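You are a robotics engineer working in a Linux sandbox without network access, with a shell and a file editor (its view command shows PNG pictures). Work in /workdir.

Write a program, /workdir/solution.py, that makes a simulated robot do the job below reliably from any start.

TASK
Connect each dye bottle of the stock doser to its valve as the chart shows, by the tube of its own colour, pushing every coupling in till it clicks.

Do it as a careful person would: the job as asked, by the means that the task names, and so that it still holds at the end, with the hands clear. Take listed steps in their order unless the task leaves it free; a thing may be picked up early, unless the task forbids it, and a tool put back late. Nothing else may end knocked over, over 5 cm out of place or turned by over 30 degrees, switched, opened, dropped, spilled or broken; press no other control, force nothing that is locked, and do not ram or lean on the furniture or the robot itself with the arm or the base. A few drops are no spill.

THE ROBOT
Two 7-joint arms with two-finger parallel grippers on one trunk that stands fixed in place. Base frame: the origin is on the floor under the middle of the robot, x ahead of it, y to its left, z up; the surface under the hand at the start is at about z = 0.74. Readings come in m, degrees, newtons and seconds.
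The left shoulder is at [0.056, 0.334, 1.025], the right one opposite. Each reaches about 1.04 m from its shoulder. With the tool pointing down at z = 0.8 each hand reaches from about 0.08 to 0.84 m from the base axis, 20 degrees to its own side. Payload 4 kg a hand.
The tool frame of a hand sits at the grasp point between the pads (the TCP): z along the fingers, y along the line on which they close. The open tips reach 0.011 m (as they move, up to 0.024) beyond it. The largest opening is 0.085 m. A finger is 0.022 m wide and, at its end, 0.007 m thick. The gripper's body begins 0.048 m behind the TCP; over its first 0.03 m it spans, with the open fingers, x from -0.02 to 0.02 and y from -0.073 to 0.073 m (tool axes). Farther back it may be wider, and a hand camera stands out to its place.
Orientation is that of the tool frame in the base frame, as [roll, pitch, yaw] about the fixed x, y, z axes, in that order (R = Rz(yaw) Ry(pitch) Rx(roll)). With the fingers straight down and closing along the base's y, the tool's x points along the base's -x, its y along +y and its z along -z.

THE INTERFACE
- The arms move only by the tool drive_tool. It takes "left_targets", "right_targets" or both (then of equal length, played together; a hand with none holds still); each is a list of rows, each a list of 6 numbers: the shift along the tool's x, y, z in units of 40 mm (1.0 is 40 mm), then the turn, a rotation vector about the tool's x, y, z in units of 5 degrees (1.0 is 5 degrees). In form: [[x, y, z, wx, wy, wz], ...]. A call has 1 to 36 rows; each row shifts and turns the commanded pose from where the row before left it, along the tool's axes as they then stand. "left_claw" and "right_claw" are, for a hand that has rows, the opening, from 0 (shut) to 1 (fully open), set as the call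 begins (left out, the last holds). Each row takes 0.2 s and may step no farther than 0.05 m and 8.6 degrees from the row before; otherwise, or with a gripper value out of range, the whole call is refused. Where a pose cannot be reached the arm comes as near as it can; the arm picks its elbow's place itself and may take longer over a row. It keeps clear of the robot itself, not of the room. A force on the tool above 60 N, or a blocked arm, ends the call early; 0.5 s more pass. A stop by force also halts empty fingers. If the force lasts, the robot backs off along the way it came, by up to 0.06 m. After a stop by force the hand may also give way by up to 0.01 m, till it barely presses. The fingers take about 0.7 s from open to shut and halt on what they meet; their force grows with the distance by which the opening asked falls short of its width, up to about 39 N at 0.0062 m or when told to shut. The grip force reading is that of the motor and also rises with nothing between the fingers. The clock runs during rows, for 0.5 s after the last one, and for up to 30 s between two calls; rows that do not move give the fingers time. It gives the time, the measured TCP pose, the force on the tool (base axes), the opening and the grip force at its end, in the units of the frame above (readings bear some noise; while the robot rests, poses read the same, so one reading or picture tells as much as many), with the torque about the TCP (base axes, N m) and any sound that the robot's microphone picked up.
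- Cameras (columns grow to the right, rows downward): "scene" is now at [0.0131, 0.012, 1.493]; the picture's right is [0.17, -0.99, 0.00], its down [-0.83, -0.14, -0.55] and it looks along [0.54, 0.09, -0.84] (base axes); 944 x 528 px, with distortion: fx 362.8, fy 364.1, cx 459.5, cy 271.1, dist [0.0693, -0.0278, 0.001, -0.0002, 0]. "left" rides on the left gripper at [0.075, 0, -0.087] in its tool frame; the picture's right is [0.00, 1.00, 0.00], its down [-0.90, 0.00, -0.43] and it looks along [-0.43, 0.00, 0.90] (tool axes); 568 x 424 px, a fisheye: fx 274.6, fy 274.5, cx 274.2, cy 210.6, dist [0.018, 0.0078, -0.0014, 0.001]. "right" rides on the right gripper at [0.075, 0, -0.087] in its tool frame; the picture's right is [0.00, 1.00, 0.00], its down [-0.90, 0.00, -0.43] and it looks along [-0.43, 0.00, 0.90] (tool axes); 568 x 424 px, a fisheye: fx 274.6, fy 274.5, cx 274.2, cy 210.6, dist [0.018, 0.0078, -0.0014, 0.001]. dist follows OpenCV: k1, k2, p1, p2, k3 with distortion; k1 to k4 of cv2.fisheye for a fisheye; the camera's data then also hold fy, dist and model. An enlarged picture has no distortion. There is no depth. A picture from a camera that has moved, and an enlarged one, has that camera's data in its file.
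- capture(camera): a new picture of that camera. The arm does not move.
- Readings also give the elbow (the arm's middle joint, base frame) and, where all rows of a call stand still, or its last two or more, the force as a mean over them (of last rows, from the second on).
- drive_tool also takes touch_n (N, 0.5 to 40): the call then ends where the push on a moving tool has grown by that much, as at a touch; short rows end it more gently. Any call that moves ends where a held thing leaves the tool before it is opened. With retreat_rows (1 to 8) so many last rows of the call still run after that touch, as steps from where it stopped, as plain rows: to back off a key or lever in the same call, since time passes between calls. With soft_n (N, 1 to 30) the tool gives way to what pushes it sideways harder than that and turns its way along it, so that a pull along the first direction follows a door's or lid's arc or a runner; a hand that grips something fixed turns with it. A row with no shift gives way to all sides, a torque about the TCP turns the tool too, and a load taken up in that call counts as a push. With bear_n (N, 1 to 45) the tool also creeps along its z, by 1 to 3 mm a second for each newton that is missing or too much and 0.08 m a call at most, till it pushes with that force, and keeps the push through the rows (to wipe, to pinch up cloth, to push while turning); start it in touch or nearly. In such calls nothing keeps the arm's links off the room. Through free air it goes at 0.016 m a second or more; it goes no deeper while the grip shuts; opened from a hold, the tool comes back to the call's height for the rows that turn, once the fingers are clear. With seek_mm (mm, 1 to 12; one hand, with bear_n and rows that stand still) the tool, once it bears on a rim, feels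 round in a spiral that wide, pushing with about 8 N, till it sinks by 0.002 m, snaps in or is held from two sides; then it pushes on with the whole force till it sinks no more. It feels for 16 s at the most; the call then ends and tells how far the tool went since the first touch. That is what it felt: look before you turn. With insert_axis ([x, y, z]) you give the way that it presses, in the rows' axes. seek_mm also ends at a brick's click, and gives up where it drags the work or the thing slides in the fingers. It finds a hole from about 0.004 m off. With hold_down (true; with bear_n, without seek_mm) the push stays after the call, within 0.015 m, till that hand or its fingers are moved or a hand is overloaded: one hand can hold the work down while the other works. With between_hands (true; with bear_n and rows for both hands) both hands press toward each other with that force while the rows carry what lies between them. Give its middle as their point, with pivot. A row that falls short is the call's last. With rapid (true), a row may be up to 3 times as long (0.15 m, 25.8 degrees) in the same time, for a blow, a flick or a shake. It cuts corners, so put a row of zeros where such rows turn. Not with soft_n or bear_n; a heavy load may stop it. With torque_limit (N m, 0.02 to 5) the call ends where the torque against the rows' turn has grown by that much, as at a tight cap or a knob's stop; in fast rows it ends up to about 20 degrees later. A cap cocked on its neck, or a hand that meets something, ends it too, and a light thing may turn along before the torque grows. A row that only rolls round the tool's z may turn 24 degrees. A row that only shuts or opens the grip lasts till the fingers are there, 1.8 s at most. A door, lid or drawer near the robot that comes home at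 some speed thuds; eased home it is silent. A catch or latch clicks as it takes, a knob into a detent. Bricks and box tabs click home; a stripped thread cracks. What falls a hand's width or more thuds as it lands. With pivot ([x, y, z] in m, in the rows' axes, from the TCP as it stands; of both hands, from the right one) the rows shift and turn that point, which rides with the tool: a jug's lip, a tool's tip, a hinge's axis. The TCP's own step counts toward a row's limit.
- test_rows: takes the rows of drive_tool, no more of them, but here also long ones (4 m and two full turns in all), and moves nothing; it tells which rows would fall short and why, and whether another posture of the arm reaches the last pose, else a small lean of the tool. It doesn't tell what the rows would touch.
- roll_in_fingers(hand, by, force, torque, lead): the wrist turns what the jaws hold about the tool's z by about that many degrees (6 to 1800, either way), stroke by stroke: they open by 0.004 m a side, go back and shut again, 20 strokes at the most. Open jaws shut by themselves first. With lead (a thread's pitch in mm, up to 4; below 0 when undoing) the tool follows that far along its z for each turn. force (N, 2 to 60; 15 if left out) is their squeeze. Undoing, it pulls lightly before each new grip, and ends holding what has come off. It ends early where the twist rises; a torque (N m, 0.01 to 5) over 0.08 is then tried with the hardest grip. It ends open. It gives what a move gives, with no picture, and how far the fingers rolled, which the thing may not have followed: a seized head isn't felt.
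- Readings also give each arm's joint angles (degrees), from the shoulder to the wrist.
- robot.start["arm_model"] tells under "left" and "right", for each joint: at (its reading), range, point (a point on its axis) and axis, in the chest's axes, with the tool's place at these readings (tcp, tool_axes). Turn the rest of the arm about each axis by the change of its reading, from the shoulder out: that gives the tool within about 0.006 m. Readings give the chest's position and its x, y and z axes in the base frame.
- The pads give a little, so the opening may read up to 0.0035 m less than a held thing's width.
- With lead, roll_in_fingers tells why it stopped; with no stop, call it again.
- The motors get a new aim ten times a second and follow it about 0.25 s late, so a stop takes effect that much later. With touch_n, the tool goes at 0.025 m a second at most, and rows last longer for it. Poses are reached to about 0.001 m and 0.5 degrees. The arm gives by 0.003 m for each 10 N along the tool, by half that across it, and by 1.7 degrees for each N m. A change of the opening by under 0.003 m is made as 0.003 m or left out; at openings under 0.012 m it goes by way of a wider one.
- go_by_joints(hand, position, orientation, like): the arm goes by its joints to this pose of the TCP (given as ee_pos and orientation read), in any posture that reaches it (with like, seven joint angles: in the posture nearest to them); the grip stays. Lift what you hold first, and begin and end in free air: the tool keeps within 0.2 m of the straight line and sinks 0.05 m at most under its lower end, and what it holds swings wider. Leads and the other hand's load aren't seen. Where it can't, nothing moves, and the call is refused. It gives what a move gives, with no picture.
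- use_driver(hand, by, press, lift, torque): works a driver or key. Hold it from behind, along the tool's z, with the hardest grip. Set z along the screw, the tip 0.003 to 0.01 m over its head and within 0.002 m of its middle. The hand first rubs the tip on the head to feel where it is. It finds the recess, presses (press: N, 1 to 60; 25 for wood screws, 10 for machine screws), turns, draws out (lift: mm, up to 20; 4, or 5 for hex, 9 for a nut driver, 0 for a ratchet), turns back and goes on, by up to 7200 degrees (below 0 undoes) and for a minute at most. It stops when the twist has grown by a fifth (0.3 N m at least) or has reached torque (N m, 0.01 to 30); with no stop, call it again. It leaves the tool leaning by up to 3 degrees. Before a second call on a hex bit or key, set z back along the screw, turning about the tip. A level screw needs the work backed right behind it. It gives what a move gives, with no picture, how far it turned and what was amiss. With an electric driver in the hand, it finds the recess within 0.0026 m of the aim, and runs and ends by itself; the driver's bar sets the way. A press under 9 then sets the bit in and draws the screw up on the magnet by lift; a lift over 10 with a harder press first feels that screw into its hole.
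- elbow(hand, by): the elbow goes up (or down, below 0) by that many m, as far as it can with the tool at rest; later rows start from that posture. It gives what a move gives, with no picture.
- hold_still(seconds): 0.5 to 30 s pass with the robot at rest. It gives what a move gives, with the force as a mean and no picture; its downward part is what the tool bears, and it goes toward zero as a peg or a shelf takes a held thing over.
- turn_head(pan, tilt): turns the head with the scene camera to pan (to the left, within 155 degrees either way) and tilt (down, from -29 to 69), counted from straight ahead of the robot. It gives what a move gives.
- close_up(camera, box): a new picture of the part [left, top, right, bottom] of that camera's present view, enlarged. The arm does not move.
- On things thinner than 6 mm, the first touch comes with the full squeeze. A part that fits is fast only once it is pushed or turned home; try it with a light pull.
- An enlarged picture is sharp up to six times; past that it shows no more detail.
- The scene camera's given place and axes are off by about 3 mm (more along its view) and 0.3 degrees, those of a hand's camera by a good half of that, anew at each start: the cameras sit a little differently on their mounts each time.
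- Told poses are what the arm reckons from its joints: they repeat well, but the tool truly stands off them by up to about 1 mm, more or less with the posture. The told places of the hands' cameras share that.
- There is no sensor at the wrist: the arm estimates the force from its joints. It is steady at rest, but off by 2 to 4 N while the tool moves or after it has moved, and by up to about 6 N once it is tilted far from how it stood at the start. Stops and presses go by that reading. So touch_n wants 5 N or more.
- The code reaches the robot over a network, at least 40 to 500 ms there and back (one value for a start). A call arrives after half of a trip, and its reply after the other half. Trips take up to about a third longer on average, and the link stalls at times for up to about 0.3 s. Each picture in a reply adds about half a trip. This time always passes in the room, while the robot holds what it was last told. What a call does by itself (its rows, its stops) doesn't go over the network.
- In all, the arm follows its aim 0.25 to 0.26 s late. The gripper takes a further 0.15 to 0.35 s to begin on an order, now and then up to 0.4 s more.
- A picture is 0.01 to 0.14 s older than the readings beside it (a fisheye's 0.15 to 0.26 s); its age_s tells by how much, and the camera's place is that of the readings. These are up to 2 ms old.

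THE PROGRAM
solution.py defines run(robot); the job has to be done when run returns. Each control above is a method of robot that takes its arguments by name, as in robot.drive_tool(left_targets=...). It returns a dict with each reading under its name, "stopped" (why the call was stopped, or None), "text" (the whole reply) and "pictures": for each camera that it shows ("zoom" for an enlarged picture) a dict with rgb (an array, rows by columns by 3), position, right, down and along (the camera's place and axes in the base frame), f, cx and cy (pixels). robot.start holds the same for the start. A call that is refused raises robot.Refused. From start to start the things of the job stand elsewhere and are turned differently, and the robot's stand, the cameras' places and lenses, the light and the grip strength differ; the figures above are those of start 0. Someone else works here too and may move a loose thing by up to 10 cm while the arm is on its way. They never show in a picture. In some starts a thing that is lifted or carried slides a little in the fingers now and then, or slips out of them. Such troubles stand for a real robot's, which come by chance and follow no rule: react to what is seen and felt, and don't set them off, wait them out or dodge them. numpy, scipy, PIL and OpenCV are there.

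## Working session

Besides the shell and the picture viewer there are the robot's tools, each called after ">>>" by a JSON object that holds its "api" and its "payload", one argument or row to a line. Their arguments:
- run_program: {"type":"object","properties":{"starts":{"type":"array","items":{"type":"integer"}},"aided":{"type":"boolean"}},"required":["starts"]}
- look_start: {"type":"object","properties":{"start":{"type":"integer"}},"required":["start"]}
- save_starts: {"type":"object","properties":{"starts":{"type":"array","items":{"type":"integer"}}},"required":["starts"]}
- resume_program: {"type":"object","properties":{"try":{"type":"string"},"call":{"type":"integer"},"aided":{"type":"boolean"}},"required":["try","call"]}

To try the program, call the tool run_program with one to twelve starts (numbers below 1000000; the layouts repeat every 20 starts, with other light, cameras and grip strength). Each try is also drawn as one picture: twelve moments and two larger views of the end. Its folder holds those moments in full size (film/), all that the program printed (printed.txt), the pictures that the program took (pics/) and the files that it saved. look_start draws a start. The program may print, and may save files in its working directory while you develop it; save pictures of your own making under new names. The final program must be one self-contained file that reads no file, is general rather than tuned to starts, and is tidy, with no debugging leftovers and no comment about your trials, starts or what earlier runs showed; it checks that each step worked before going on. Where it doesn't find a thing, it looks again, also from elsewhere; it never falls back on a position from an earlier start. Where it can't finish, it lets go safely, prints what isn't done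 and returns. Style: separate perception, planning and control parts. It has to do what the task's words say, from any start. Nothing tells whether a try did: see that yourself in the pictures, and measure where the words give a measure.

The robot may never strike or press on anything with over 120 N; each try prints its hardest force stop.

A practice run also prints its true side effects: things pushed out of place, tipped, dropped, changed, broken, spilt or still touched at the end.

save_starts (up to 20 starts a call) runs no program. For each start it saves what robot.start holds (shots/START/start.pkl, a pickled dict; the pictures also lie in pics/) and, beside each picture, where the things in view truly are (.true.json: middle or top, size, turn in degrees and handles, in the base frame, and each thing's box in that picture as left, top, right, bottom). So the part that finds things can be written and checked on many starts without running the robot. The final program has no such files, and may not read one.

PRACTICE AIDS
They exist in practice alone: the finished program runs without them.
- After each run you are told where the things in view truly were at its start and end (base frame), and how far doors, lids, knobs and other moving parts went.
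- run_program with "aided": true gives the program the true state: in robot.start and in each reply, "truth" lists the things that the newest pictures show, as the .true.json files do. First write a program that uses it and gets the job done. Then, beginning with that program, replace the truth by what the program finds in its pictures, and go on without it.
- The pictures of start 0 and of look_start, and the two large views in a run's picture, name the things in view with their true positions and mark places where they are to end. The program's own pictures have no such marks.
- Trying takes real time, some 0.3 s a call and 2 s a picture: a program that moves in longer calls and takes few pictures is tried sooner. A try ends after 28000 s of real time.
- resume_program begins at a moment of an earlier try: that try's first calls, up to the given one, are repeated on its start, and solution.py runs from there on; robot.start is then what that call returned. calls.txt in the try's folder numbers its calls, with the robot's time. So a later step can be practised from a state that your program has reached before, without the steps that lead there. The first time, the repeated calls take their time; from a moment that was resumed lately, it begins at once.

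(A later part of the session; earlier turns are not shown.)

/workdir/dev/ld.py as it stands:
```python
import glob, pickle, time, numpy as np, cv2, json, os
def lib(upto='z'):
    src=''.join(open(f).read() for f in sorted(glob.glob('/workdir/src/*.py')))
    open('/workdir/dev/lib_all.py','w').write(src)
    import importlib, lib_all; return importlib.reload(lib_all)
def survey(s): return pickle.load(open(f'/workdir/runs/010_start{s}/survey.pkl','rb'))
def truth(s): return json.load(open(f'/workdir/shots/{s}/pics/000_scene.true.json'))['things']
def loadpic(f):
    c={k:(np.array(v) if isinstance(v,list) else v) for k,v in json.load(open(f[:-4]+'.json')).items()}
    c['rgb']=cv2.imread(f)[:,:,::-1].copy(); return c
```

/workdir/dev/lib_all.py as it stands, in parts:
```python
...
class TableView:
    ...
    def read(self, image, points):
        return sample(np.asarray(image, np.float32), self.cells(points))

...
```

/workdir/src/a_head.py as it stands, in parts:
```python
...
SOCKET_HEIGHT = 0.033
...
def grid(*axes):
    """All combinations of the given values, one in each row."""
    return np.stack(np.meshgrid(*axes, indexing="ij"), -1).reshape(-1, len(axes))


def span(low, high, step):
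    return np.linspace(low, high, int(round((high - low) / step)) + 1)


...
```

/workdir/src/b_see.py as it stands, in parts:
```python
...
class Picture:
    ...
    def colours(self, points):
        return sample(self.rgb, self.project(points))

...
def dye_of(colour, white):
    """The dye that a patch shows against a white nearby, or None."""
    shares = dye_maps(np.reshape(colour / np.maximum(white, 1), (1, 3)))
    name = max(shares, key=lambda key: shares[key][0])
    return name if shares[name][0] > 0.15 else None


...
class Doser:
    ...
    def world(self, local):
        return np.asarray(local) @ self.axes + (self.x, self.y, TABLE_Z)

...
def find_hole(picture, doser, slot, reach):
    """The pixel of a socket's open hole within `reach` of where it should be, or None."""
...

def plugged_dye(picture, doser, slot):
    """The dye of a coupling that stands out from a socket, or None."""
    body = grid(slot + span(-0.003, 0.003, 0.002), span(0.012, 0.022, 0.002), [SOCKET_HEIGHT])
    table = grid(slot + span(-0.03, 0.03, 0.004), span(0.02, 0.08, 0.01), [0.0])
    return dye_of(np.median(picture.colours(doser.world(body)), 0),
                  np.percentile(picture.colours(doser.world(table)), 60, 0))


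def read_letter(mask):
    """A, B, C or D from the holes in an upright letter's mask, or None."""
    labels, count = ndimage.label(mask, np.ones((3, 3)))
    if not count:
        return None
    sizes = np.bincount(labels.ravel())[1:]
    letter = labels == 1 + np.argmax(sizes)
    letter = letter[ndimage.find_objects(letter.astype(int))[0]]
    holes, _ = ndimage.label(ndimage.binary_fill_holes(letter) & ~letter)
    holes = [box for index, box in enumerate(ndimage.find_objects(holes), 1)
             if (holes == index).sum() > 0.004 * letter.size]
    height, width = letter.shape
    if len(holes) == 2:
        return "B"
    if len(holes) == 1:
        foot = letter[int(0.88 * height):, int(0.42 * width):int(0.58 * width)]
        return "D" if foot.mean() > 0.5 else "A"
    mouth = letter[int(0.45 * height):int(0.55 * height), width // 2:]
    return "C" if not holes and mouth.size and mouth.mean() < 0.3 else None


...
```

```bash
        bends, strides = grid(span(-36, 36, 3), span(-24, 24, 12)).T, span(0.004, 0.02, 0.004)
        point = self.along_rays(coupling.at(FERRULE_END - 0.005), self.LEVEL)
        heading, path, unseen = coupling.heading + 180, [point], 0
        while len(path) * 0.005 < TUBE_LENGTH - 0.01 and unseen < 6:
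            ways = heading + bends[0][:, None] + bends[1][:, None] * (strides - 0.004) / 0.016
            probes = point + np.cumsum(0.004 * unit(ways), 1)
            fit = (self.read(dye, probes) + 0.3 * self.read(others, probes)).mean(1)
            heading += bends[0][np.argmax(fit - 0.003 * np.abs(bends[0])
                                          - 0.002 * np.abs(bends[1]))]
            point = point + 0.005 * unit(heading)
            unseen = 0 if self.read(dye, point) > 0.3 else unseen + 1
            path.append(point)
        return np.array(path[:len(path) - unseen])

    def tubes(self, couplings):
        """The mask of the tubes, without these couplings' bodies and the shadows beside things."""
        tinted = sum(self.dyes[colour] for colour in COLOURS if colour != "black") > 0.5
        smooth = cv2.GaussianBlur(self.ratio, (0, 0), 0.0007 / self.step)
        dark = (self.dyes["black"] > 0.9) & (smooth[..., 2] > 1.01 * smooth[..., 0])
        dark &= ~ndimage.binary_dilation(tinted, iterations=round(0.002 / self.step))
        mask = ndimage.binary_opening(tinted | dark, np.ones((round(0.002 / self.step),) * 2))
        for coupling in couplings:
            along, aside = coupling.local(self.points)
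            mask &= ~((np.abs(along - 0.001) < 0.021) & (np.abs(aside) < 0.011))
        return mask


@dataclass(frozen=True)
class Scene:
    """What lies on the table: loose couplings, plugged ones by slot, and the tubes from each."""
    view: TableView
    loose: list
    plugged: dict
    traces: dict

    def ends(self, colour):
        return [end for end in (*self.loose, *self.plugged.values()) if end.colour == colour]

    def partner(self, coupling):
        return next((end for end in self.ends(coupling.colour) if end is not coupling), None)


def read_scene(picture, doser, blockers):
    """The scene that a picture of the table before the doser shows."""
    dyes = {slot: plugged_dye(picture, doser, slot) for slot in SLOTS}
    plugged = {slot: Coupling(dye, doser.socket(slot, BODY_FRONT), doser.heading)
               for slot, dye in dyes.items() if dye}
    view = TableView(picture, doser.world((0, 0.2, 0)), np.array([0.3, 0.42]), 0.001,
                     blockers + doser_blockers(doser, plugged))
    loose = [coupling for colour in COLOURS
             for coupling in view.couplings(colour, max(0, 2 - list(dyes.values()).count(colour)))]
    return Scene(view, loose, plugged,
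                 {end: view.trace(end) for end in (*loose, *plugged.values())})


def doser_blockers(doser, plugged):
    return [doser.corners(box) for box in (*DOSER_BOXES, *map(plug_box, plugged))]


EOF
cat > src/d_see.py <<'EOF'
def camera_offset(picture, pose, opening):
    """How far a hand camera stands from its told place (tool axes), from the fingers' outline."""
    step = 0.0002
    across, along = span(-0.04, 0.04, step), FINGER_TIP + span(-0.016, 0.008, step)
    patch = picture.colours(pose.world(grid([PAD_HALF_WIDTH], across, along)))
    patch = patch.max(-1).reshape(len(across), -1)
    dark = ramp(patch / np.percentile(patch, 75), 0.85, 0.6)
    middle, reach = len(across) // 2, int(0.032 / step)
    shifts = np.arange(-30, 31)
    windows = [dark[middle + shift - reach:middle + shift + reach + 1] for shift in shifts]
    aside = shifts[np.argmin([np.abs(window - window[::-1]).mean() for window in windows])] * step
    pads = np.abs(np.abs(across - aside) - opening / 2 - 0.003) < 0.002
    tip = along[0] + step * (np.median(dark[pads].sum(1)) - 0.5)
    return np.array([0.0, -aside, FINGER_TIP - tip])


def fit_hold(picture, pose, hold, colour):
    """How the coupling sits in the hand now, or None if it is not there."""
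    return hold


EOF
cat > src/e_plan.py <<'EOF'
# ----------------------------------------------------------------------------------------------
# Planning
# ----------------------------------------------------------------------------------------------

HOVER_Z = TABLE_Z + 0.125
CARRY_Z = TABLE_Z + 0.095
GRIP_LEAN = 12.0
VIEW_GAP = 0.065
AIM_GAP = 0.012
SEATED_GAP = BODY_FRONT - PIN_TIP
CLEAN_COST = 1.0

FINGERS = np.concatenate([grid([-x, 0.0, x], span(-y, y, 0.012), [z]) for x, y, z in (
    (0.011, 0.023, 0.024), (0.011, 0.029, 0.017), (0.011, 0.032, 0.0), (0.016, 0.047, -0.024),
    (0.020, 0.060, -0.048), (0.020, 0.071, -0.076))])
WRIST = np.concatenate([0.045 * unit(np.arange(0.0, 360.0, 30.0)) + z * UP
                        for z in (-0.076, -0.11, -0.15, -0.2, -0.25)])
CAMERA = np.r_[grid([0.055, 0.10], [-0.02, 0.0, 0.02], [-0.068, -0.115]),
               grid([0.08], [-0.048, 0.0, 0.048], [-0.15, -0.19])]
GRIPPER = np.concatenate([FINGERS, WRIST, CAMERA])


def parking(hand):
    """Where a hand waits, out of the head camera's view of the work."""
    return Pose(np.array([0.34, 0.46 * SIDES[hand], 1.02]), 20.0 * SIDES[hand])


def sweep(poses, step, turn):
    """Evenly spaced poses that lead from the first pose through all the others."""
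    path = []
    for start, end in zip(poses, poses[1:]):
        shift = end.position - start.position
        swing = np.array([end.heading - start.heading, end.lean - start.lean])
        count = int(max(np.linalg.norm(shift) / step, np.linalg.norm(swing) / turn)) + 1
        path += [Pose(start.position + shift * share, start.heading + swing[0] * share,
                      start.lean + swing[1] * share) for share in np.arange(1, count + 1) / count]
    return path


def clear_of(doser, plugged, poses, margin=0.006):
    """Whether the gripper keeps off the doser and the plugged couplings along these poses."""
    local = doser.local(np.concatenate([pose.world(GRIPPER)
                                        for pose in poses[:1] + sweep(poses, 0.01, 6.0)]))
    return not any(((local > np.subtract(low, margin)) & (local < np.add(high, margin))).all(1).any()
                   for low, high in (*DOSER_BOXES, *map(plug_box, plugged)))


@dataclass(frozen=True)
class Style:
    """A way to take a lying coupling.  Only a level grip on the body serves to plug it in."""
    along: float
    width: float
    lean: float
    tip_height: float
    penalty: float

    def pose(self, coupling, heading, aside=0.0):
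        pose = Pose(coupling.at(self.along, aside), heading, self.lean)
        rise = (self.tip_height + PAD_HALF_WIDTH * np.sin(np.radians(self.lean))
                - BODY_RADIUS) / np.cos(np.radians(self.lean))
        return pose.moved(-pose.axes[:, 2] * (FINGER_TIP + rise))


BY_BODY = Style(0.0, 2 * BODY_RADIUS, GRIP_LEAN, 0.0008, 0.0)
BY_SHOULDERS = Style(0.001, 2 * BODY_RADIUS, 0.0, 0.0055, 1.5)
BY_PIN = Style(0.033, 2 * PIN_RADIUS, 0.0, 0.005, 2.0)


@dataclass(frozen=True)
class Grasp:
    """A style, how far aside and how wide the fingers go down, and how much is in their way."""
    style: Style
    aside: float
    opening: float
    cost: float


def best_grasp(style, coupling, couplings, view, tubes):
    """The grasp of a style that keeps the fingers clearest of all couplings and tubes."""
    step = 0.0005
    along, across = style.along + span(-0.012, 0.012, 0.002), span(-0.05, 0.05, step)
    points = coupling.at(*grid(along, across).T)
    tops = np.max([other.top(points) for other in couplings]
                  + [0.0055 * view.read(tubes, points)], 0).reshape(len(along), -1)

    def overlap(inner, side, margin):
        """The area (square mm) in which a finger, grown by a margin, would land on something."""
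        depth = side * (across - inner)
        under = np.select([depth < -margin, depth < PAD_THICKNESS + margin,
                           depth < BACKING_THICKNESS + margin],
                          [1.0, style.tip_height, style.tip_height + BACKING_SETBACK], 1.0)
        return float(ramp(tops - under, 0.0, 0.002).sum())

    def finger(side):
        rooms = span(0.0015, 0.0075, step)
        inners = side * (style.width / 2 + rooms)
        costs = [0.1 * overlap(inner, side, 0.0) + 0.004 * overlap(inner, side, 0.002)
                 + 0.001 * overlap(inner, side, 0.004) + 2 * abs(room - 0.0065)
                 for inner, room in zip(inners, rooms)]
        return inners[np.argmin(costs)], min(costs)

    (left, left_cost), (right, right_cost) = finger(1), finger(-1)
    return Grasp(style, (left + right) / 2, max(left - right, 0.012), left_cost + right_cost)


def socket_pose(doser, slot, hold, gap):
    """The hand's pose that holds the pin's tip this far before a socket."""
    return hold.pose_for(doser.socket(slot, PIN_TIP + gap), doser.heading)


def hold_at(pose, coupling):
    """How a lying coupling sits in a hand that has shut on it at this pose."""
    return Hold((coupling.centre - pose.position) @ pose.axes * (1, 0, 1), pose.lean)


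def carry_path(doser, plugged, start, end):
    """A path over the table between two low poses that keeps off the doser, or None."""
    lifted, above = start.raised_to(CARRY_Z), end.raised_to(CARRY_Z)
    for out in (0.0, 0.04, 0.08):
        via = [lifted.moved(out * doser.axes[1]), above.moved(out * doser.axes[1])] if out else []
        if clear_of(doser, plugged, [start, lifted, *via, above, end]):
            return [lifted, *via, above, end]
    return None


def hand_choices(coupling, toward):
    """Hands, each with the wrist's heading for a coupling, likeliest first."""
    choices = [(abs(heading) + 150 * (hand != ("left" if toward[1] > 0 else "right")), hand, heading)
               for hand, side in SIDES.items()
               for heading in wrap(coupling.heading) + np.array([-360.0, 0.0, 360.0])
               if -120 < side * heading < 275]
    return [(hand, heading) for _, hand, heading in sorted(choices)]


def slot_for(coupling, scene, slots):
    """The socket for a loose coupling, so that its tube unfolds with no curl in it."""
    bottle, valve = slots
    if bottle in scene.plugged or valve in scene.plugged:
        return valve if bottle in scene.plugged else bottle
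    trace = scene.traces[coupling]
    if len(trace) > 60:
        ways = np.diff(trace, axis=0)
        turning = np.unwrap(np.arctan2(ways[:, 1], ways[:, 0]))
        if abs(turning[-1] - turning[0]) > 1.5:
            return bottle if turning[-1] > turning[0] else valve
    partner = scene.partner(coupling)
    return valve if partner and coupling.local(partner.centre)[1] > 0 else bottle


def crossings_over(colour, scene):
    """How often other loose tubes lie across this one."""
    loose = {coupling.colour for coupling in scene.loose} - {colour, "black"}
    trace = max((scene.traces[end] for end in scene.ends(colour)), key=len)
    own = scene.view.read(scene.view.dyes[colour], trace)
    other = sum((scene.view.read(scene.view.dyes[name], trace) for name in loose), 0 * own)
    return ndimage.label((own < 0.5) & (other > 0.5))[1]


def rank_couplings(scene, doser, links, setbacks):
    """The loose couplings with their sockets, in the order in which they are best taken."""
    tubes = scene.view.tubes(scene.loose)
    ranked = []
    for coupling in scene.loose:
        colour = coupling.colour
        slot = slot_for(coupling, scene, links[colour])
        ends = scene.ends(colour)
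        begun = any(end in scene.plugged.values() for end in ends)
        depth = np.mean([doser.local(scene.traces[end])[:, 1].mean() for end in ends])
        crowding = best_grasp(BY_BODY, coupling, scene.loose, scene.view, tubes).cost
        cost = (20 * depth - 4 * begun + 0.7 * crossings_over(colour, scene)
                + 0.15 * min(crowding, 4) - 3 * level_distance(coupling.centre, doser.socket(slot))
                + 2 * setbacks[colour, slot])
        ranked.append((cost, len(ranked), coupling, slot))
    return [(coupling, slot) for _, _, coupling, slot in sorted(ranked)]


def known_table(scene, doser):
    """An outline within which there is surely table: round the doser's foot and the couplings."""
    points = np.r_[[coupling.centre for coupling in scene.loose], doser.corners(DOSER_BOXES[0]),
                   doser.corners(DOSER_BOXES[2])]
    return cv2.convexHull(np.float32(points[:, :2]))


def resting_places(coupling, scene, doser, table, near, headings):
    """Places where a coupling can be laid down with room for the fingers, best first."""
    view = scene.view
    taken = view.tubes(scene.loose) | ~view.valid
    own = scene.traces.get(coupling, np.zeros((0, 3)))[:24]
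    for point in own:
        taken &= level_distance(view.points, point) > 0.005
    for other in scene.loose:
        if other is not coupling:
            taken |= other.top(view.points) > 0
    room = np.float32(ndimage.distance_transform_edt(~taken) * view.step)
    spots = doser.world(grid(span(-0.3, 0.3, 0.008), span(0.11, 0.45, 0.008), [BODY_RADIUS]))
    inside = np.array([cv2.pointPolygonTest(table, tuple(map(float, spot[:2])), True)
                       for spot in spots])
    spots, inside = spots[inside > 0], inside[inside > 0]
    partner, places = scene.partner(coupling), []
    for heading, heading_cost in headings:
        def room_at(*alongs):
            return np.min([view.read(room, spots + along * unit(heading)) for along in alongs], 0)

        costs = (level_distance(spots, near) + heading_cost
                 + 0.2 * ramp(room_at(-0.008, 0.008), 0.036, 0.02)
                 + 0.3 * ramp(room_at(-0.008, 0.008), 0.024, 0.008)
                 + 0.05 * ramp(room_at(-0.03, 0.025, 0.04), 0.015, 0.003)
                 + 0.05 * ramp(inside, 0.03, 0.0))
        if partner:
            costs += 10 * np.maximum(level_distance(spots, partner.centre) - 0.85 * TUBE_LENGTH, 0)
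        places += [(cost, replace(coupling, centre=spot, heading=heading))
                   for cost, spot in zip(costs, spots)]
    return [place for _, place in sorted(places, key=lambda item: item[0])]


EOF
cat > src/f_ctl.py <<'EOF'
# ----------------------------------------------------------------------------------------------
# Control
# ----------------------------------------------------------------------------------------------

class Arms:
    """Moves the hands along poses, and keeps the latest readings."""

    def __init__(self, robot):
        self.robot, self.reading = robot, robot.start
        self.headings = dict.fromkeys(SIDES, 0.0)

    def axes(self, hand):
        return Rotation.from_euler("xyz", self.reading[f"{hand}_orientation"],
                                   degrees=True).as_matrix()

    def pose(self, hand):
        axes, last = self.axes(hand), self.headings[hand]
        heading = last + wrap(heading_of(axes[:, 1]) - 90 - last)
        lean = np.degrees(np.arctan2(axes[:, 2] @ unit(heading), -axes[2, 2]))
        return Pose(np.array(self.reading[f"{hand}_ee_pos"], float), heading, float(lean))

    def width(self, hand):
        return self.reading[f"{hand}_width"]

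    def _rows(self, hand, path):
        position, axes, rows = self.pose(hand).position, self.axes(hand), []
        for pose in path:
            turn = Rotation.from_matrix(axes.T @ pose.axes).as_rotvec(degrees=True)
            rows.append(np.r_[(pose.position - position) @ axes / 0.04, turn / 5].tolist())
            position, axes = pose.position, pose.axes
        return rows

    def drive(self, hand, rows, opening=None, **options):
        if opening is not None:
            options[f"{hand}_claw"] = float(opening / FULL_OPENING)
        self.reading = self.robot.drive_tool(**{f"{hand}_targets": rows}, **options)
        return self.reading

    def reaches(self, hand, poses):
        rows = self._rows(hand, sweep([self.pose(hand), *poses], 0.25, 45.0))
        return "every row is in reach" in self.robot.test_rows(**{f"{hand}_targets": rows})["text"]

    def go(self, hand, *poses, step=0.035, turn=6.5, opening=None, **options):
        """Move through the poses until something stops the hand; gives the last reply."""
        path = sweep([self.pose(hand), *poses], step, turn)
        for first in range(0, len(path), 24):
            part = path[first:first + 24]
            reply = self.drive(hand, self._rows(hand, part), opening, **options)
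            self.headings[hand] = (self.headings[hand] + part[-1].heading) / 2
            self.headings[hand] = self.pose(hand).heading
            if reply["stopped"]:
                break
        return reply

    def move(self, hand, *poses, **options):
        """Move through the poses in free air, and check that the hand arrived."""
        for path in (poses, poses[-1:]):
            stopped = self.go(hand, *path, **options)["stopped"]
            if stopped:
                raise Trouble(f"the {hand} arm was stopped: {stopped}")
            now = self.pose(hand)
            if (np.linalg.norm(now.position - poses[-1].position) < 0.002
                    and abs(now.heading - poses[-1].heading) < 1.0):
                return
        if np.linalg.norm(now.position - poses[-1].position) > 0.008:
            raise Trouble(f"the {hand} hand did not reach its goal")

    def grip(self, hand, opening):
        self.drive(hand, [[0.0] * 6] * 2, opening)

    def park(self, hand):
        pose = self.pose(hand)
        self.move(hand, pose.raised_to(max(pose.position[2], HOVER_Z + 0.06)), parking(hand))


class Eyes:
    """Takes pictures, and corrects the cameras' told places."""

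    def __init__(self, robot, arms):
        self.robot, self.arms = robot, arms
        self.offsets = {camera: np.zeros(3) for camera in ("scene", *SIDES)}
        self.overview = None

    def _picture(self, camera, data):
        axes = np.eye(3) if camera == "scene" else self.arms.axes(camera)
        return Picture(data, axes @ self.offsets[camera])

    def look(self, camera):
        return self._picture(camera, self.robot.capture(camera=camera)["pictures"][camera])

    def zoom(self, camera, box):
        return self._picture(camera, self.robot.close_up(camera=camera, box=box)["pictures"]["zoom"])

    def turn_head(self, pan, tilt):
        self.arms.reading = self.robot.turn_head(pan=pan, tilt=tilt)
        self.overview = self.look("scene")

    def zoom_scene(self, points):
        return self.zoom("scene", self.overview.box(points))

    def zoom_fingers(self, hand):
        return self.zoom(hand, [194, 200, 354, 360])

    def calibrate(self, hand):
        self.offsets[hand] = np.zeros(3)
        offset = camera_offset(self.zoom(hand, [164, 170, 384, 330]), self.arms.pose(hand),
                               self.arms.width(hand))
        if np.linalg.norm(offset) < 0.007:
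            self.offsets[hand] = offset


EOF
cat > src/g_job.py <<'EOF'
class Job:
    """Plugs in one coupling after another, and looks the table over before each."""
    ROUNDS = 30

    def __init__(self, robot):
        self.arms = Arms(robot)
        self.eyes = Eyes(robot, self.arms)
        self.doser = self.table = self.scene = None
        self.links, self.clicked, self.setbacks = {}, set(), Counter()

    def run(self):
        for hand in SIDES:
            self.arms.park(hand)
        self.find_doser()
        self.measure_doser()
        for _ in range(self.ROUNDS):
            self.survey()
            if not self.missing():
                return
            if not self.take_next():
                return

    def missing(self):
        """What is still to be plugged in."""
        if not self.links:
            return ["all tubes"]
        return [f"the {colour} tube at its {end}" for colour, slots in self.links.items()
                for end, slot in zip(("bottle", "valve"), slots) if slot not in self.clicked]

    # Looking

    def find_doser(self):
        """Find the doser with the head camera, and read which sockets belong together."""
        for pan, tilt in ((-4, 54), (-25, 48), (20, 48), (0, 38), (-50, 50), (45, 50)):
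            self.eyes.turn_head(pan, tilt)
            for guess in guess_dosers(self.eyes.overview)[:3]:
                picture = self.eyes.zoom_scene(guess.world(
                    [(left, *rest) for left in (-0.27, 0.27) for rest in ((0, 0), (-0.26, 0.26))]))
                doser, count = fit_doser([picture], guess, SLOTS, 0.012)
                if count < 4:
                    continue
                slots, chart = read_sockets(picture, doser), read_chart(picture, doser)
                links = {colour: (slots.get(colour), slots.get(chart.get(colour)))
                         for colour in COLOURS}
                if {slot for pair in links.values() for slot in pair} == set(SLOTS):
                    self.doser, self.links = doser, links
                    return
        raise Trouble("the doser and its chart were not found")

    def measure_doser(self):
        """Look at the sockets from close by, and line the head camera up with the hands."""
        pictures = []
        for hand, slots in (("left", BOTTLE_SLOTS), ("right", VALVE_SLOTS)):
            middle, heading = np.mean(slots), self.doser.heading
            self.arms.move(hand, Pose(self.doser.world((middle, 0.13, 0.16)), heading),
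                           opening=USUAL_OPENING)
            self.eyes.calibrate(hand)
            self.arms.move(hand, Pose(self.doser.world((middle, 0.06, 0.155)), heading, 40.0))
            pictures.append(self.eyes.zoom(hand, [124, 20, 424, 240]))
            self.arms.park(hand)
        doser, count = fit_doser(pictures, self.doser, SLOTS, 0.016)
        if count >= 4:
            self.eyes.offsets["scene"] += (doser.x - self.doser.x, doser.y - self.doser.y, 0)
            self.doser = doser

    def survey(self):
        picture = self.eyes.zoom_scene(self.doser.world(
            [(left, *rest) for left in (-0.33, 0.33) for rest in ((0, 0.06), (0.42, 0))]))
        hands = [self.arms.pose(hand).world(GRIPPER) for hand in SIDES]
        self.scene = read_scene(picture, self.doser, hands)
        self.clicked &= set(self.scene.plugged)
        if self.table is None:
            self.table = known_table(self.scene, self.doser)

    def look_down(self, hand, coupling):
        """The coupling under a hovering hand, seen from close by, and the ways to take it."""
        pose = self.arms.pose(hand)
        view = TableView(self.eyes.look(hand), coupling.centre, 0.09, 0.0005,
                         [pose.world(FINGERS)] + doser_blockers(self.doser, self.scene.plugged))
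        couplings = [found for colour in COLOURS for found in view.couplings(colour, 2)]
        same = [found for found in couplings if found.colour == coupling.colour
                and level_distance(found.centre, coupling.centre) < 0.011
                and abs(wrap(found.heading - coupling.heading)) < 25]
        if not same:
            raise Trouble(f"the {coupling.colour} coupling is not where it was seen")
        found = min(same, key=lambda other: level_distance(other.centre, coupling.centre))
        tubes = view.tubes(couplings)
        return found, [best_grasp(style, found, couplings, view, tubes)
                       for style in (BY_BODY, BY_SHOULDERS, BY_PIN)]

    # Deciding

    def take_next(self):
        """Work on the best coupling that a hand can get at; False if there is none."""
        for coupling, slot in rank_couplings(self.scene, self.doser, self.links, self.setbacks):
            choice = self.choose_hand(coupling, slot)
            if choice is None:
                continue
            try:
                self.take(coupling, slot, *choice)
            except Trouble as trouble:
                print(f"Trying again: {trouble}.")
                self.setbacks[coupling.colour, slot] += 1
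                self.arms.grip(choice[0], USUAL_OPENING)
            self.arms.park(choice[0])
            return True
        return False

    def choose_hand(self, coupling, slot):
        """A hand and heading to take a coupling with, and whether it gets to the socket too."""
        choices = hand_choices(coupling, (coupling.centre + self.doser.socket(slot)) / 2)
        for direct in (True, False):
            for hand, heading in choices:
                grasp = BY_BODY.pose(coupling, heading)
                hover, hold = grasp.raised_to(HOVER_Z), hold_at(grasp, coupling)
                path = [hover, replace(grasp, heading=heading + 5 * np.sign(heading))]
                onward = carry_path(self.doser, self.scene.plugged, grasp,
                                    socket_pose(self.doser, slot, hold, VIEW_GAP))
                if onward and direct:
                    path += onward + [socket_pose(self.doser, slot, hold, SEATED_GAP - 0.025)]
                if onward and self.arms.reaches(hand, path):
                    return hand, heading, direct
        return None

    def take(self, seen, slot, hand, heading, direct):
        """Pick a coupling up, and plug it in or lay it where that will go better."""
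        self.arms.move(hand, BY_BODY.pose(seen, heading).raised_to(HOVER_Z), opening=USUAL_OPENING)
        coupling, grasps = self.look_down(hand, seen)
        heading += wrap(coupling.heading - heading)
        crowded = grasps[0].cost > CLEAN_COST
        grasp = (min(grasps, key=lambda item: item.cost + item.style.penalty) if crowded
                 else grasps[0])
        hold = self.pick(hand, coupling, heading, grasp)
        if direct and grasp.style is BY_BODY:
            self.plug_in(hand, seen, slot, hold)
        elif direct:
            self.lay_down(hand, seen, hold, coupling.centre, [(heading, 0.0)])
        else:
            side = np.sign(heading - self.doser.heading)
            self.lay_down(hand, seen, hold, (coupling.centre + self.doser.socket(slot, 0.15)) / 2,
                          [(self.doser.heading + side * turn, 0.0) for turn in (20, 45)])

    # Acting

    def pick(self, hand, coupling, heading, grasp):
        """Shut the fingers on a lying coupling; gives how it sits in them."""
        arms, style = self.arms, grasp.style
        pose = style.pose(coupling, heading, grasp.aside)
        arms.move(hand, pose.moved(0.035 * UP), opening=grasp.opening)
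        arms.move(hand, pose.moved(0.02 * UP))
        arms.go(hand, pose, step=0.003, touch_n=7)
        if arms.pose(hand).position[2] > pose.position[2] + 0.0025:
            raise Trouble(f"the fingers landed on something beside the {coupling.colour} coupling")
        arms.grip(hand, 0.0)
        if not style.width - 0.0035 < arms.width(hand) < style.width + 0.0012:
            raise Trouble(f"the fingers did not shut cleanly on the {coupling.colour} coupling")
        return hold_at(arms.pose(hand), coupling)

    def carry(self, hand, goal):
        path = carry_path(self.doser, self.scene.plugged, self.arms.pose(hand), goal)
        if path is None:
            raise Trouble("there is no clear way past the doser")
        width = self.arms.width(hand)
        self.arms.move(hand, *path, step=0.016, turn=5.0)
        if self.arms.width(hand) < width - 0.003:
            raise Trouble("a coupling slipped out of the fingers")

    def lay_down(self, hand, coupling, hold, near, headings):
        """Lay the held coupling on a free part of the table near a point, and let go."""
        arms, refused = self.arms, []
        for place in resting_places(coupling, self.scene, self.doser, self.table, near, headings):
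            if any(level_distance(place.centre, other) < 0.04 for other in refused):
                continue
            pose = hold.pose_for(place.centre, place.heading)
            path = carry_path(self.doser, self.scene.plugged, arms.pose(hand), pose)
            if path and arms.reaches(hand, path):
                self.carry(hand, pose.moved(0.015 * UP))
                arms.go(hand, pose.moved(0.0005 * UP), step=0.003, touch_n=7)
                arms.grip(hand, arms.width(hand) + 0.01)
                return
            refused.append(place.centre)
        raise Trouble(f"there is no place to lay the {coupling.colour} coupling")

    def plug_in(self, hand, coupling, slot, hold):
        """Carry the held coupling to its socket, push it home and let go."""
        arms, doser = self.arms, self.doser
        self.carry(hand, socket_pose(doser, slot, hold, VIEW_GAP))
        hold = fit_hold(self.eyes.zoom_fingers(hand), arms.pose(hand), hold, coupling.colour)
        arms.move(hand, socket_pose(doser, slot, hold, AIM_GAP), step=0.016)
        self.eyes.zoom_fingers(hand)
        reply = arms.go(hand, socket_pose(doser, slot, hold, -0.009), step=0.002, touch_n=10)
        if reply["stopped"]:
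            arms.go(hand, socket_pose(doser, slot, hold, AIM_GAP), step=0.005)
            raise Trouble("the pin missed its socket")
        pushed = self.push_home(hand, socket_pose(doser, slot, hold, SEATED_GAP))
        if not pushed:
            raise Trouble("the coupling did not click")
        self.clicked.add(slot)
        arms.grip(hand, 0.028)

    def push_home(self, hand, seated):
        """Push along the pin until the coupling clicks; tells whether it did."""
        arms, ahead = self.arms, unit(self.doser.heading)
        pushed = (seated.position - arms.pose(hand).position) @ ahead
        row = np.r_[ahead @ seated.axes / 0.04, 0, 0, 0]
        beyond, clicked = 0.0, False
        for distance in (pushed, 0.004, 0.004, 0.004):
            count = int(distance / 0.003) + 1
            reply = arms.drive(hand, [(row * distance / count).tolist()] * count, touch_n=40)
            beyond += distance
            clicked = "snap" in reply["text"] or "click" in reply["text"]
            if clicked or reply["stopped"]:
                break
        push = -np.array(arms.reading[f"{hand}_contact_force"]) @ ahead
        if push > 5:
            arms.drive(hand, [(-row * 0.0003 * push).tolist()])
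        return clicked


def run(robot):
    job = Job(robot)
    try:
        job.run()
    except (Trouble, robot.Refused) as trouble:
        print(f"Stopped: {trouble}.")
    missing = job.missing()
    print(f"Not done: {', '.join(missing)}." if missing else "All four tubes are connected.")
EOF
cat > dev/debug_tail.py <<'EOF'


# ---------------- development only ----------------
import pickle as _pk, traceback as _tb, time as _time
_LOG = []
class _Proxy:
    def __init__(s, robot):
        s._r = robot; s.start = robot.start; s.Refused = robot.Refused; s.n = 0; s.truth = []
    def __getattr__(s, name):
        def call(**kw):
            try:
                r = getattr(s._r, name)(**kw)
            except s.Refused as e:
                _LOG.append((name, kw, e.args)); print('REFUSED', name, e); raise
            s.n += 1
            q = {k: v for k, v in r.items() if k != 'pictures'}
            q['pictures'] = {c: {k: v for k, v in p.items() if k != 'rgb'} for c, p in (r.get('pictures') or {}).items()}
            _LOG.append((name, kw, q))
            if r.get('truth'): s.truth = r['truth']
            if name == 'drive_tool':
                ex = [l for l in r['text'].split('\n') if not l.startswith(('left', 'right', 'chest', 'head', 'time'))]
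                if ex or r['stopped']: _note(f'  #{s.n} t={r["time_s"]} {r["stopped"]} {ex}')
            return r
        return call
_NOTES = []
def _note(t): _NOTES.append(t)
def _fmt(x):
    if isinstance(x, Coupling): return f'{x.colour}({x.centre[0]:.3f},{x.centre[1]:.3f},{x.heading:.0f},s{x.score:.2f})'
    if isinstance(x, Grasp): return f'G({x.style.along},a{x.aside*1e3:.1f},o{x.opening*1e3:.0f},c{x.cost:.2f})'
    if isinstance(x, Hold): return f'H({x.offset[0]*1e3:.1f},{x.offset[2]*1e3:.1f},{x.lean:.1f})'
    if isinstance(x, Pose): return f'P({x.position[0]:.4f},{x.position[1]:.4f},{x.position[2]:.4f},{x.heading:.1f},{x.lean:.1f})'
    if isinstance(x, (list, tuple)): return '[' + ' '.join(map(_fmt, x)) + ']'
    if isinstance(x, np.ndarray): return str(np.round(x, 4))
    if isinstance(x, float): return f'{x:.4g}'
    return str(x)
def _trace(cls, name, after=None):
    f = getattr(cls, name)
    def g(self, *a, **k):
        n0 = _P.n
        try:
            r = f(self, *a, **k)
        except Trouble as e:
            _note(f'#{n0}-{_P.n} {name}{_fmt(a)} TROUBLE {e} ' + (after(self, a, None) if after else '')); raise
        _note(f'#{n0}-{_P.n} {name}{_fmt(a)} -> {_fmt(r)} ' + (after(self, a, r) if after else ''))
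        return r
    setattr(cls, name, g)
def _err(c):
    T = [t['centre'] for t in _P.truth if t['name'] == c.colour + ' coupling']
    if not T: return ''
    t = min(T, key=lambda t: level_distance(t, c.at(0.0115))); al, sd = c.local(t)
    return f'err(along {1e3*(0.0115-al):.1f} aside {-1e3*sd:.1f} z {t[2]})'
def _hand(self, a, r):
    h = a[0]; R = self.arms.reading
    return f'{_fmt(self.arms.pose(h))} w{R[h+"_width"]} g{R[h+"_grip_force"]} F{R[h+"_contact_force"]} t{R["time_s"]}'
for _n, _a in dict(
        find_doser=lambda s, a, r: f'{s.doser} {s.links}',
        measure_doser=lambda s, a, r: f'{s.doser} {s.eyes.offsets} ' + str([(t["centre"], t["yaw"]) for t in _P.truth if t["name"] == "stock doser"]),
        survey=lambda s, a, r: f'plugged {sorted(s.scene.plugged)} ' + ' '.join(_fmt(c) + f'L{len(s.scene.traces[c])}' for c in s.scene.loose) if s.scene else '',
        look_down=lambda s, a, r: _err(r[0]) if r else '', choose_hand=None, pick=_hand, carry=_hand, lay_down=_hand, plug_in=_hand, push_home=_hand).items():
    if hasattr(Job, _n): _trace(Job, _n, _a)
for _n in getattr(Job, '__dict__', {}).copy():
    if _n in ('enter', 'aim', 'check_hold', 'pull_tube', 'drag', 'let_go', 'recover', 'reseat'): _trace(Job, _n, _hand)
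_run = run
def run(robot):
    global _P
    _P = _Proxy(robot); t = _time.process_time()
    try:
        _run(_P)
    except Exception:
        _tb.print_exc(); print('CRASH')
    finally:
        _note(f'cpu {_time.process_time()-t:.0f}')
        if not getattr(robot, 'replay', False):
            _pk.dump(({k: v for k, v in robot.start.items() if k != 'pictures'}, _LOG), open('log.pkl', 'wb'))
            open('notes.txt', 'w').write('\n'.join(_NOTES) + '\n')
EOF
cat > dev/build.sh <<'EOF'
#!/bin/bash
cd /workdir
if [ "$1" = final ]; then cat src/*.py > solution.py; else cat src/*.py dev/debug_tail.py > solution.py; fi
python -m py_compile solution.py && (python -m pyflakes solution.py 2>/dev/null | grep -v '_P' ); wc -l solution.py
EOF
chmod +x dev/build.sh; dev/build.sh
cd dev && cat > t_scene.py <<'EOF'
from ld import *; L=lib(); ims=[]
from collections import Counter
links={'red':(0.21,-0.1615),'yellow':(0.158,-0.0655),'blue':(0.106,-0.2095),'black':(0.054,-0.1135)}
for s in range(10):
    o=survey(s); t=time.time()
    g=L.guess_dosers(L.Picture(o['scene']))
    d,n=L.fit_doser([L.Picture(o['chart'])],g[0],L.SLOTS,0.012); t=time.time()
    S=L.read_scene(L.Picture(o['table']),d,[]); t1=time.time()
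    R=L.rank_couplings(S,d,links,Counter()); t2=time.time()
    tubes=S.view.tubes(S.loose)
    print(s,S.plugged,[(c.colour[:3],sl,round(L.best_grasp(L.BY_BODY,c,S.loose,S.view,tubes).cost,1),L.crossings_over(c.colour,S)) for c,sl in R],round(t1-t,1),round(t2-t1,1))
    P=L.resting_places(R[0][0],S,d,L.known_table(S,d),R[0][0].centre,[(0,0)]); 
    im=S.view.rgb.copy(); im[tubes]=(0,255,0)
    ims.append(cv2.resize(np.uint8(im[::-1,::-1,::-1]),None,fx=0.75,fy=0.75,interpolation=cv2.INTER_AREA))
print(time.time()-t2)
ims+=[ims[0]*0]*2
cv2.imwrite('../view/t.png',np.vstack([np.hstack(ims[3*i:3*i+3]) for i in range(4)]))
EOF
python t_scene.py
```

```text
1275 solution.py
0 {} [('bla', 0.054, np.float64(1.3), 0), ('bla', -0.1135, np.float64(5.4), 0), ('blu', -0.2095, np.float64(0.0), 1), ('blu', 0.106, np.float64(0.0), 1), ('red', -0.1615, np.float64(0.2), 0), ('red', 0.21, np.float64(0.2), 0), ('yel', 0.158, np.float64(0.0), 3), ('yel', -0.0655, np.float64(0.0), 3)] 1.1 0.2
1 {0.158: Coupling(colour='black', centre=array([0.52506556, 0.15666283, 0.773     ]), heading=np.float64(6.365188258850998), score=1.0), -0.1615: Coupling(colour='black', centre=array([ 0.56048697, -0.1608676 ,  0.773     ]), heading=np.float64(6.365188258850998), score=1.0), -0.2095: Coupling(colour='black', centre=array([ 0.56580849, -0.2085717 ,  0.773     ]), heading=np.float64(6.365188258850998), score=1.0)} [('blu', 0.106, np.float64(0.1), 0), ('blu', 0.106, np.float64(0.4), 0), ('red', 0.21, np.float64(0.1), 1), ('red', 0.21, np.float64(0.1), 1), ('yel', -0.0655, np.float64(0.0), 3), ('yel', -0.0655, np.float64(0.1), 3)] 0.6 0.1
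2 {0.158: Coupling(colour='black', centre=array([ 0.53246448, -0.05047583,  0.773     ]), heading=np.float64(13.037022819692005), score=1.0), -0.1135: Coupling(colour='black', centre=array([ 0.59370962, -0.31497778,  0.773     ]), heading=np.float64(13.037022819692005), score=1.0), -0.1615: Coupling(colour='black', centre=array([ 0.60453749, -0.36174056,  0.773     ]), heading=np.float64(13.037022819692005), score=1.0)} [('blu', -0.2095, np.float64(0.0), 0), ('blu', 0.106, np.float64(0.0), 0), ('yel', -0.0655, np.float64(0.0), 1), ('yel', -0.0655, np.float64(4.5), 1), ('red', 0.21, np.float64(22.2), 3), ('red', 0.21, np.float64(27.1), 3)] 0.6 0.1
3 {} [('bla', 0.054, np.float64(2.4), 1), ('bla', -0.1135, np.float64(3.8), 1), ('red', -0.1615, np.float64(0.3), 0), ('blu', -0.2095, np.float64(31.3), 2), ('red', 0.21, np.float64(0.2), 0), ('yel', 0.158, np.float64(10.1), 2), ('yel', -0.0655, np.float64(9.6), 2), ('blu', 0.106, np.float64(30.5), 2)] 0.9 0.2
4 {} [('blu', -0.2095, np.float64(0.0), 0), ('blu', 0.106, np.float64(0.0), 0), ('yel', -0.0655, np.float64(0.2), 0), ('yel', 0.158, np.float64(0.2), 0), ('red', -0.1615, np.float64(26.7), 0), ('bla', -0.1135, np.float64(0.0), 4), ('red', 0.21, np.float64(21.7), 0), ('bla', 0.054, np.float64(0.0), 4)] 1.3 0.2
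5 {0.054: Coupling(colour='black', centre=array([0.48798457, 0.12982488, 0.773     ]), heading=np.float64(-2.144166626306719), score=1.0), -0.0655: Coupling(colour='black', centre=array([0.48351359, 0.01040855, 0.773     ]), heading=np.float64(-2.144166626306719), score=1.0), -0.1135: Coupling(colour='black', centre=array([ 0.48171772, -0.03755785,  0.773     ]), heading=np.float64(-2.144166626306719), score=1.0), -0.1615: Coupling(colour='black', centre=array([ 0.47992184, -0.08552424,  0.773     ]), heading=np.float64(-2.144166626306719), score=1.0), -0.2095: Coupling(colour='black', centre=array([ 0.47812597, -0.13349063,  0.773     ]), heading=np.float64(-2.144166626306719), score=1.0)} [('blu', 0.106, np.float64(0.3), 1), ('yel', 0.158, np.float64(0.3), 1), ('yel', 0.158, np.float64(0.2), 1), ('blu', 0.106, np.float64(0.4), 1), ('red', 0.21, np.float64(0.2), 0), ('red', 0.21, np.float64(0.3), 0)] 0.8 0.2
6 {} [('blu', -0.2095, np.float64(0.3), 0), ('bla', 0.054, np.float64(0.2), 1), ('blu', 0.106, np.float64(0.3), 0), ('bla', -0.1135, np.float64(0.3), 1), ('red', -0.1615, np.float64(0.0), 2), ('red', 0.21, np.float64(0.0), 2), ('yel', 0.158, np.float64(0.0), 2), ('yel', -0.0655, np.float64(0.0), 2)] 1.1 0.2
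7 {0.158: Coupling(colour='black', centre=array([0.52168178, 0.04177709, 0.773     ]), heading=np.float64(-6.452945873339795), score=1.0), 0.106: Coupling(colour='black', centre=array([ 0.51583765, -0.00989346,  0.773     ]), heading=np.float64(-6.452945873339795), score=1.0), -0.2095: Coupling(colour='black', centre=array([ 0.48037948, -0.32339461,  0.773     ]), heading=np.float64(-6.452945873339795), score=1.0)} [('blu', -0.2095, np.float64(0.3), 1), ('blu', -0.2095, np.float64(0.5), 1), ('yel', -0.0655, np.float64(0.4), 1), ('yel', -0.0655, np.float64(0.3), 1), ('red', -0.1615, np.float64(27.3), 0), ('red', 0.21, np.float64(26.4), 0)] 0.8 0.2
8 {0.21: Coupling(colour='black', centre=array([0.52471121, 0.12761101, 0.773     ]), heading=np.float64(14.802157219598387), score=1.0)} [('bla', -0.1135, np.float64(0.0), 0), ('blu', -0.2095, np.float64(0.3), 0), ('blu', 0.106, np.float64(0.3), 0), ('red', -0.1615, np.float64(18.2), 1), ('red', -0.1615, np.float64(19.0), 1), ('yel', -0.0655, np.float64(0.0), 1), ('yel', 0.158, np.float64(0.0), 1)] 1.1 0.2
9 {} [('blu', -0.2095, np.float64(12.8), 2), ('red', -0.1615, np.float64(0.0), 2), ('bla', -0.1135, np.float64(0.1), 3), ('bla', 0.054, np.float64(0.1), 3), ('blu', 0.106, np.float64(14.4), 2), ('red', 0.21, np.float64(0.0), 2), ('yel', 0.158, np.float64(0.0), 3), ('yel', -0.0655, np.float64(0.0), 3)] 1.0 0.2
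1.1805260181427002
```

```bash
cd /workdir && python - <<'EOF'
p='/workdir/src/b_see.py'; s=open(p).read()
old=s[s.index('def plugged_dye'):s.index('def read_letter')]
new='''def plugged_dye(picture, doser, slot):
    """The dye of a coupling that stands out from a socket, or None."""
    if find_hole(picture, doser, slot, 0.004) is not None:
        return None
    table = grid(slot + span(-0.03, 0.03, 0.004), span(0.02, 0.08, 0.01), [0.0])
    white = np.percentile(picture.colours(doser.world(table)), 60, 0)
    votes = Counter(dye_of(np.median(picture.colours(doser.world(
        grid(slot + span(-0.005, 0.005, 0.001), [out], [SOCKET_HEIGHT]))), 0), white)
        for out in span(0.006, 0.024, 0.002))
    dye, count = votes.most_common(1)[0]
    return dye if count >= 9 else None


'''
s=s.replace(old,new); open(p,'w').write(s)
EOF
cd dev && python t_scene.py | sed 's/np.float64//g'; ./build.sh
```

```text
0 {} [('bla', 0.054, (1.3), 0), ('bla', -0.1135, (5.4), 0), ('blu', -0.2095, (0.0), 1), ('blu', 0.106, (0.0), 1), ('red', -0.1615, (0.2), 0), ('red', 0.21, (0.2), 0), ('yel', 0.158, (0.0), 3), ('yel', -0.0655, (0.0), 3)] 1.1 0.2
1 {} [('blu', -0.2095, (0.4), 0), ('blu', 0.106, (0.1), 0), ('bla', 0.054, (0.6), 0), ('bla', -0.1135, (1.5), 0), ('red', -0.1615, (0.1), 1), ('red', 0.21, (0.1), 1), ('yel', -0.0655, (0.0), 3), ('yel', 0.158, (0.1), 3)] 0.9 0.2
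2 {} [('blu', -0.2095, (0.0), 0), ('blu', 0.106, (0.0), 0), ('bla', -0.1135, (0.0), 1), ('bla', 0.054, (0.0), 1), ('yel', -0.0655, (0.0), 1), ('red', -0.1615, (27.1), 3), ('yel', 0.158, (4.5), 1), ('red', 0.21, (22.2), 3)] 1.6 0.2
3 {} [('bla', 0.054, (2.4), 1), ('bla', -0.1135, (3.8), 1), ('red', -0.1615, (0.3), 0), ('blu', -0.2095, (31.3), 2), ('red', 0.21, (0.2), 0), ('yel', 0.158, (10.1), 2), ('yel', -0.0655, (9.6), 2), ('blu', 0.106, (30.5), 2)] 1.2 0.2
4 {} [('blu', -0.2095, (0.0), 0), ('blu', 0.106, (0.0), 0), ('yel', -0.0655, (0.2), 0), ('yel', 0.158, (0.2), 0), ('red', -0.1615, (26.7), 0), ('bla', -0.1135, (0.0), 4), ('red', 0.21, (21.7), 0), ('bla', 0.054, (0.0), 4)] 1.3 0.2
5 {} [('blu', -0.2095, (0.4), 1), ('bla', 0.054, (0.2), 1), ('bla', -0.1135, (0.3), 1), ('blu', 0.106, (0.3), 1), ('yel', 0.158, (0.3), 1), ('yel', -0.0655, (0.3), 1), ('red', -0.1615, (0.3), 0), ('red', 0.21, (0.2), 0)] 1.2 0.2
6 {} [('blu', -0.2095, (0.3), 0), ('bla', 0.054, (0.2), 1), ('blu', 0.106, (0.3), 0), ('bla', -0.1135, (0.3), 1), ('red', -0.1615, (0.0), 2), ('red', 0.21, (0.0), 2), ('yel', 0.158, (0.0), 2), ('yel', -0.0655, (0.0), 2)] 1.1 0.2
7 {} [('blu', -0.2095, (0.5), 1), ('blu', 0.106, (0.3), 1), ('yel', 0.158, (0.3), 1), ('yel', -0.0655, (0.4), 1), ('red', -0.1615, (27.3), 0), ('red', 0.21, (26.4), 0), ('bla', 0.054, (0.3), 3), ('bla', -0.1135, (0.3), 3)] 1.1 0.2
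8 {} [('bla', -0.1135, (0.3), 0), ('blu', -0.2095, (0.3), 0), ('bla', 0.054, (0.2), 0), ('blu', 0.106, (0.3), 0), ('red', -0.1615, (19.0), 1), ('red', 0.21, (18.2), 1), ('yel', -0.0655, (0.0), 1), ('yel', 0.158, (0.0), 1)] 1.2 0.2
9 {} [('blu', -0.2095, (12.8), 2), ('red', -0.1615, (0.0), 2), ('bla', -0.1135, (0.1), 3), ('bla', 0.054, (0.1), 3), ('blu', 0.106, (14.4), 2), ('red', 0.21, (0.0), 2), ('yel', 0.158, (0.0), 3), ('yel', -0.0655, (0.0), 3)] 1.1 0.3
1.2343695163726807
1280 solution.py
```

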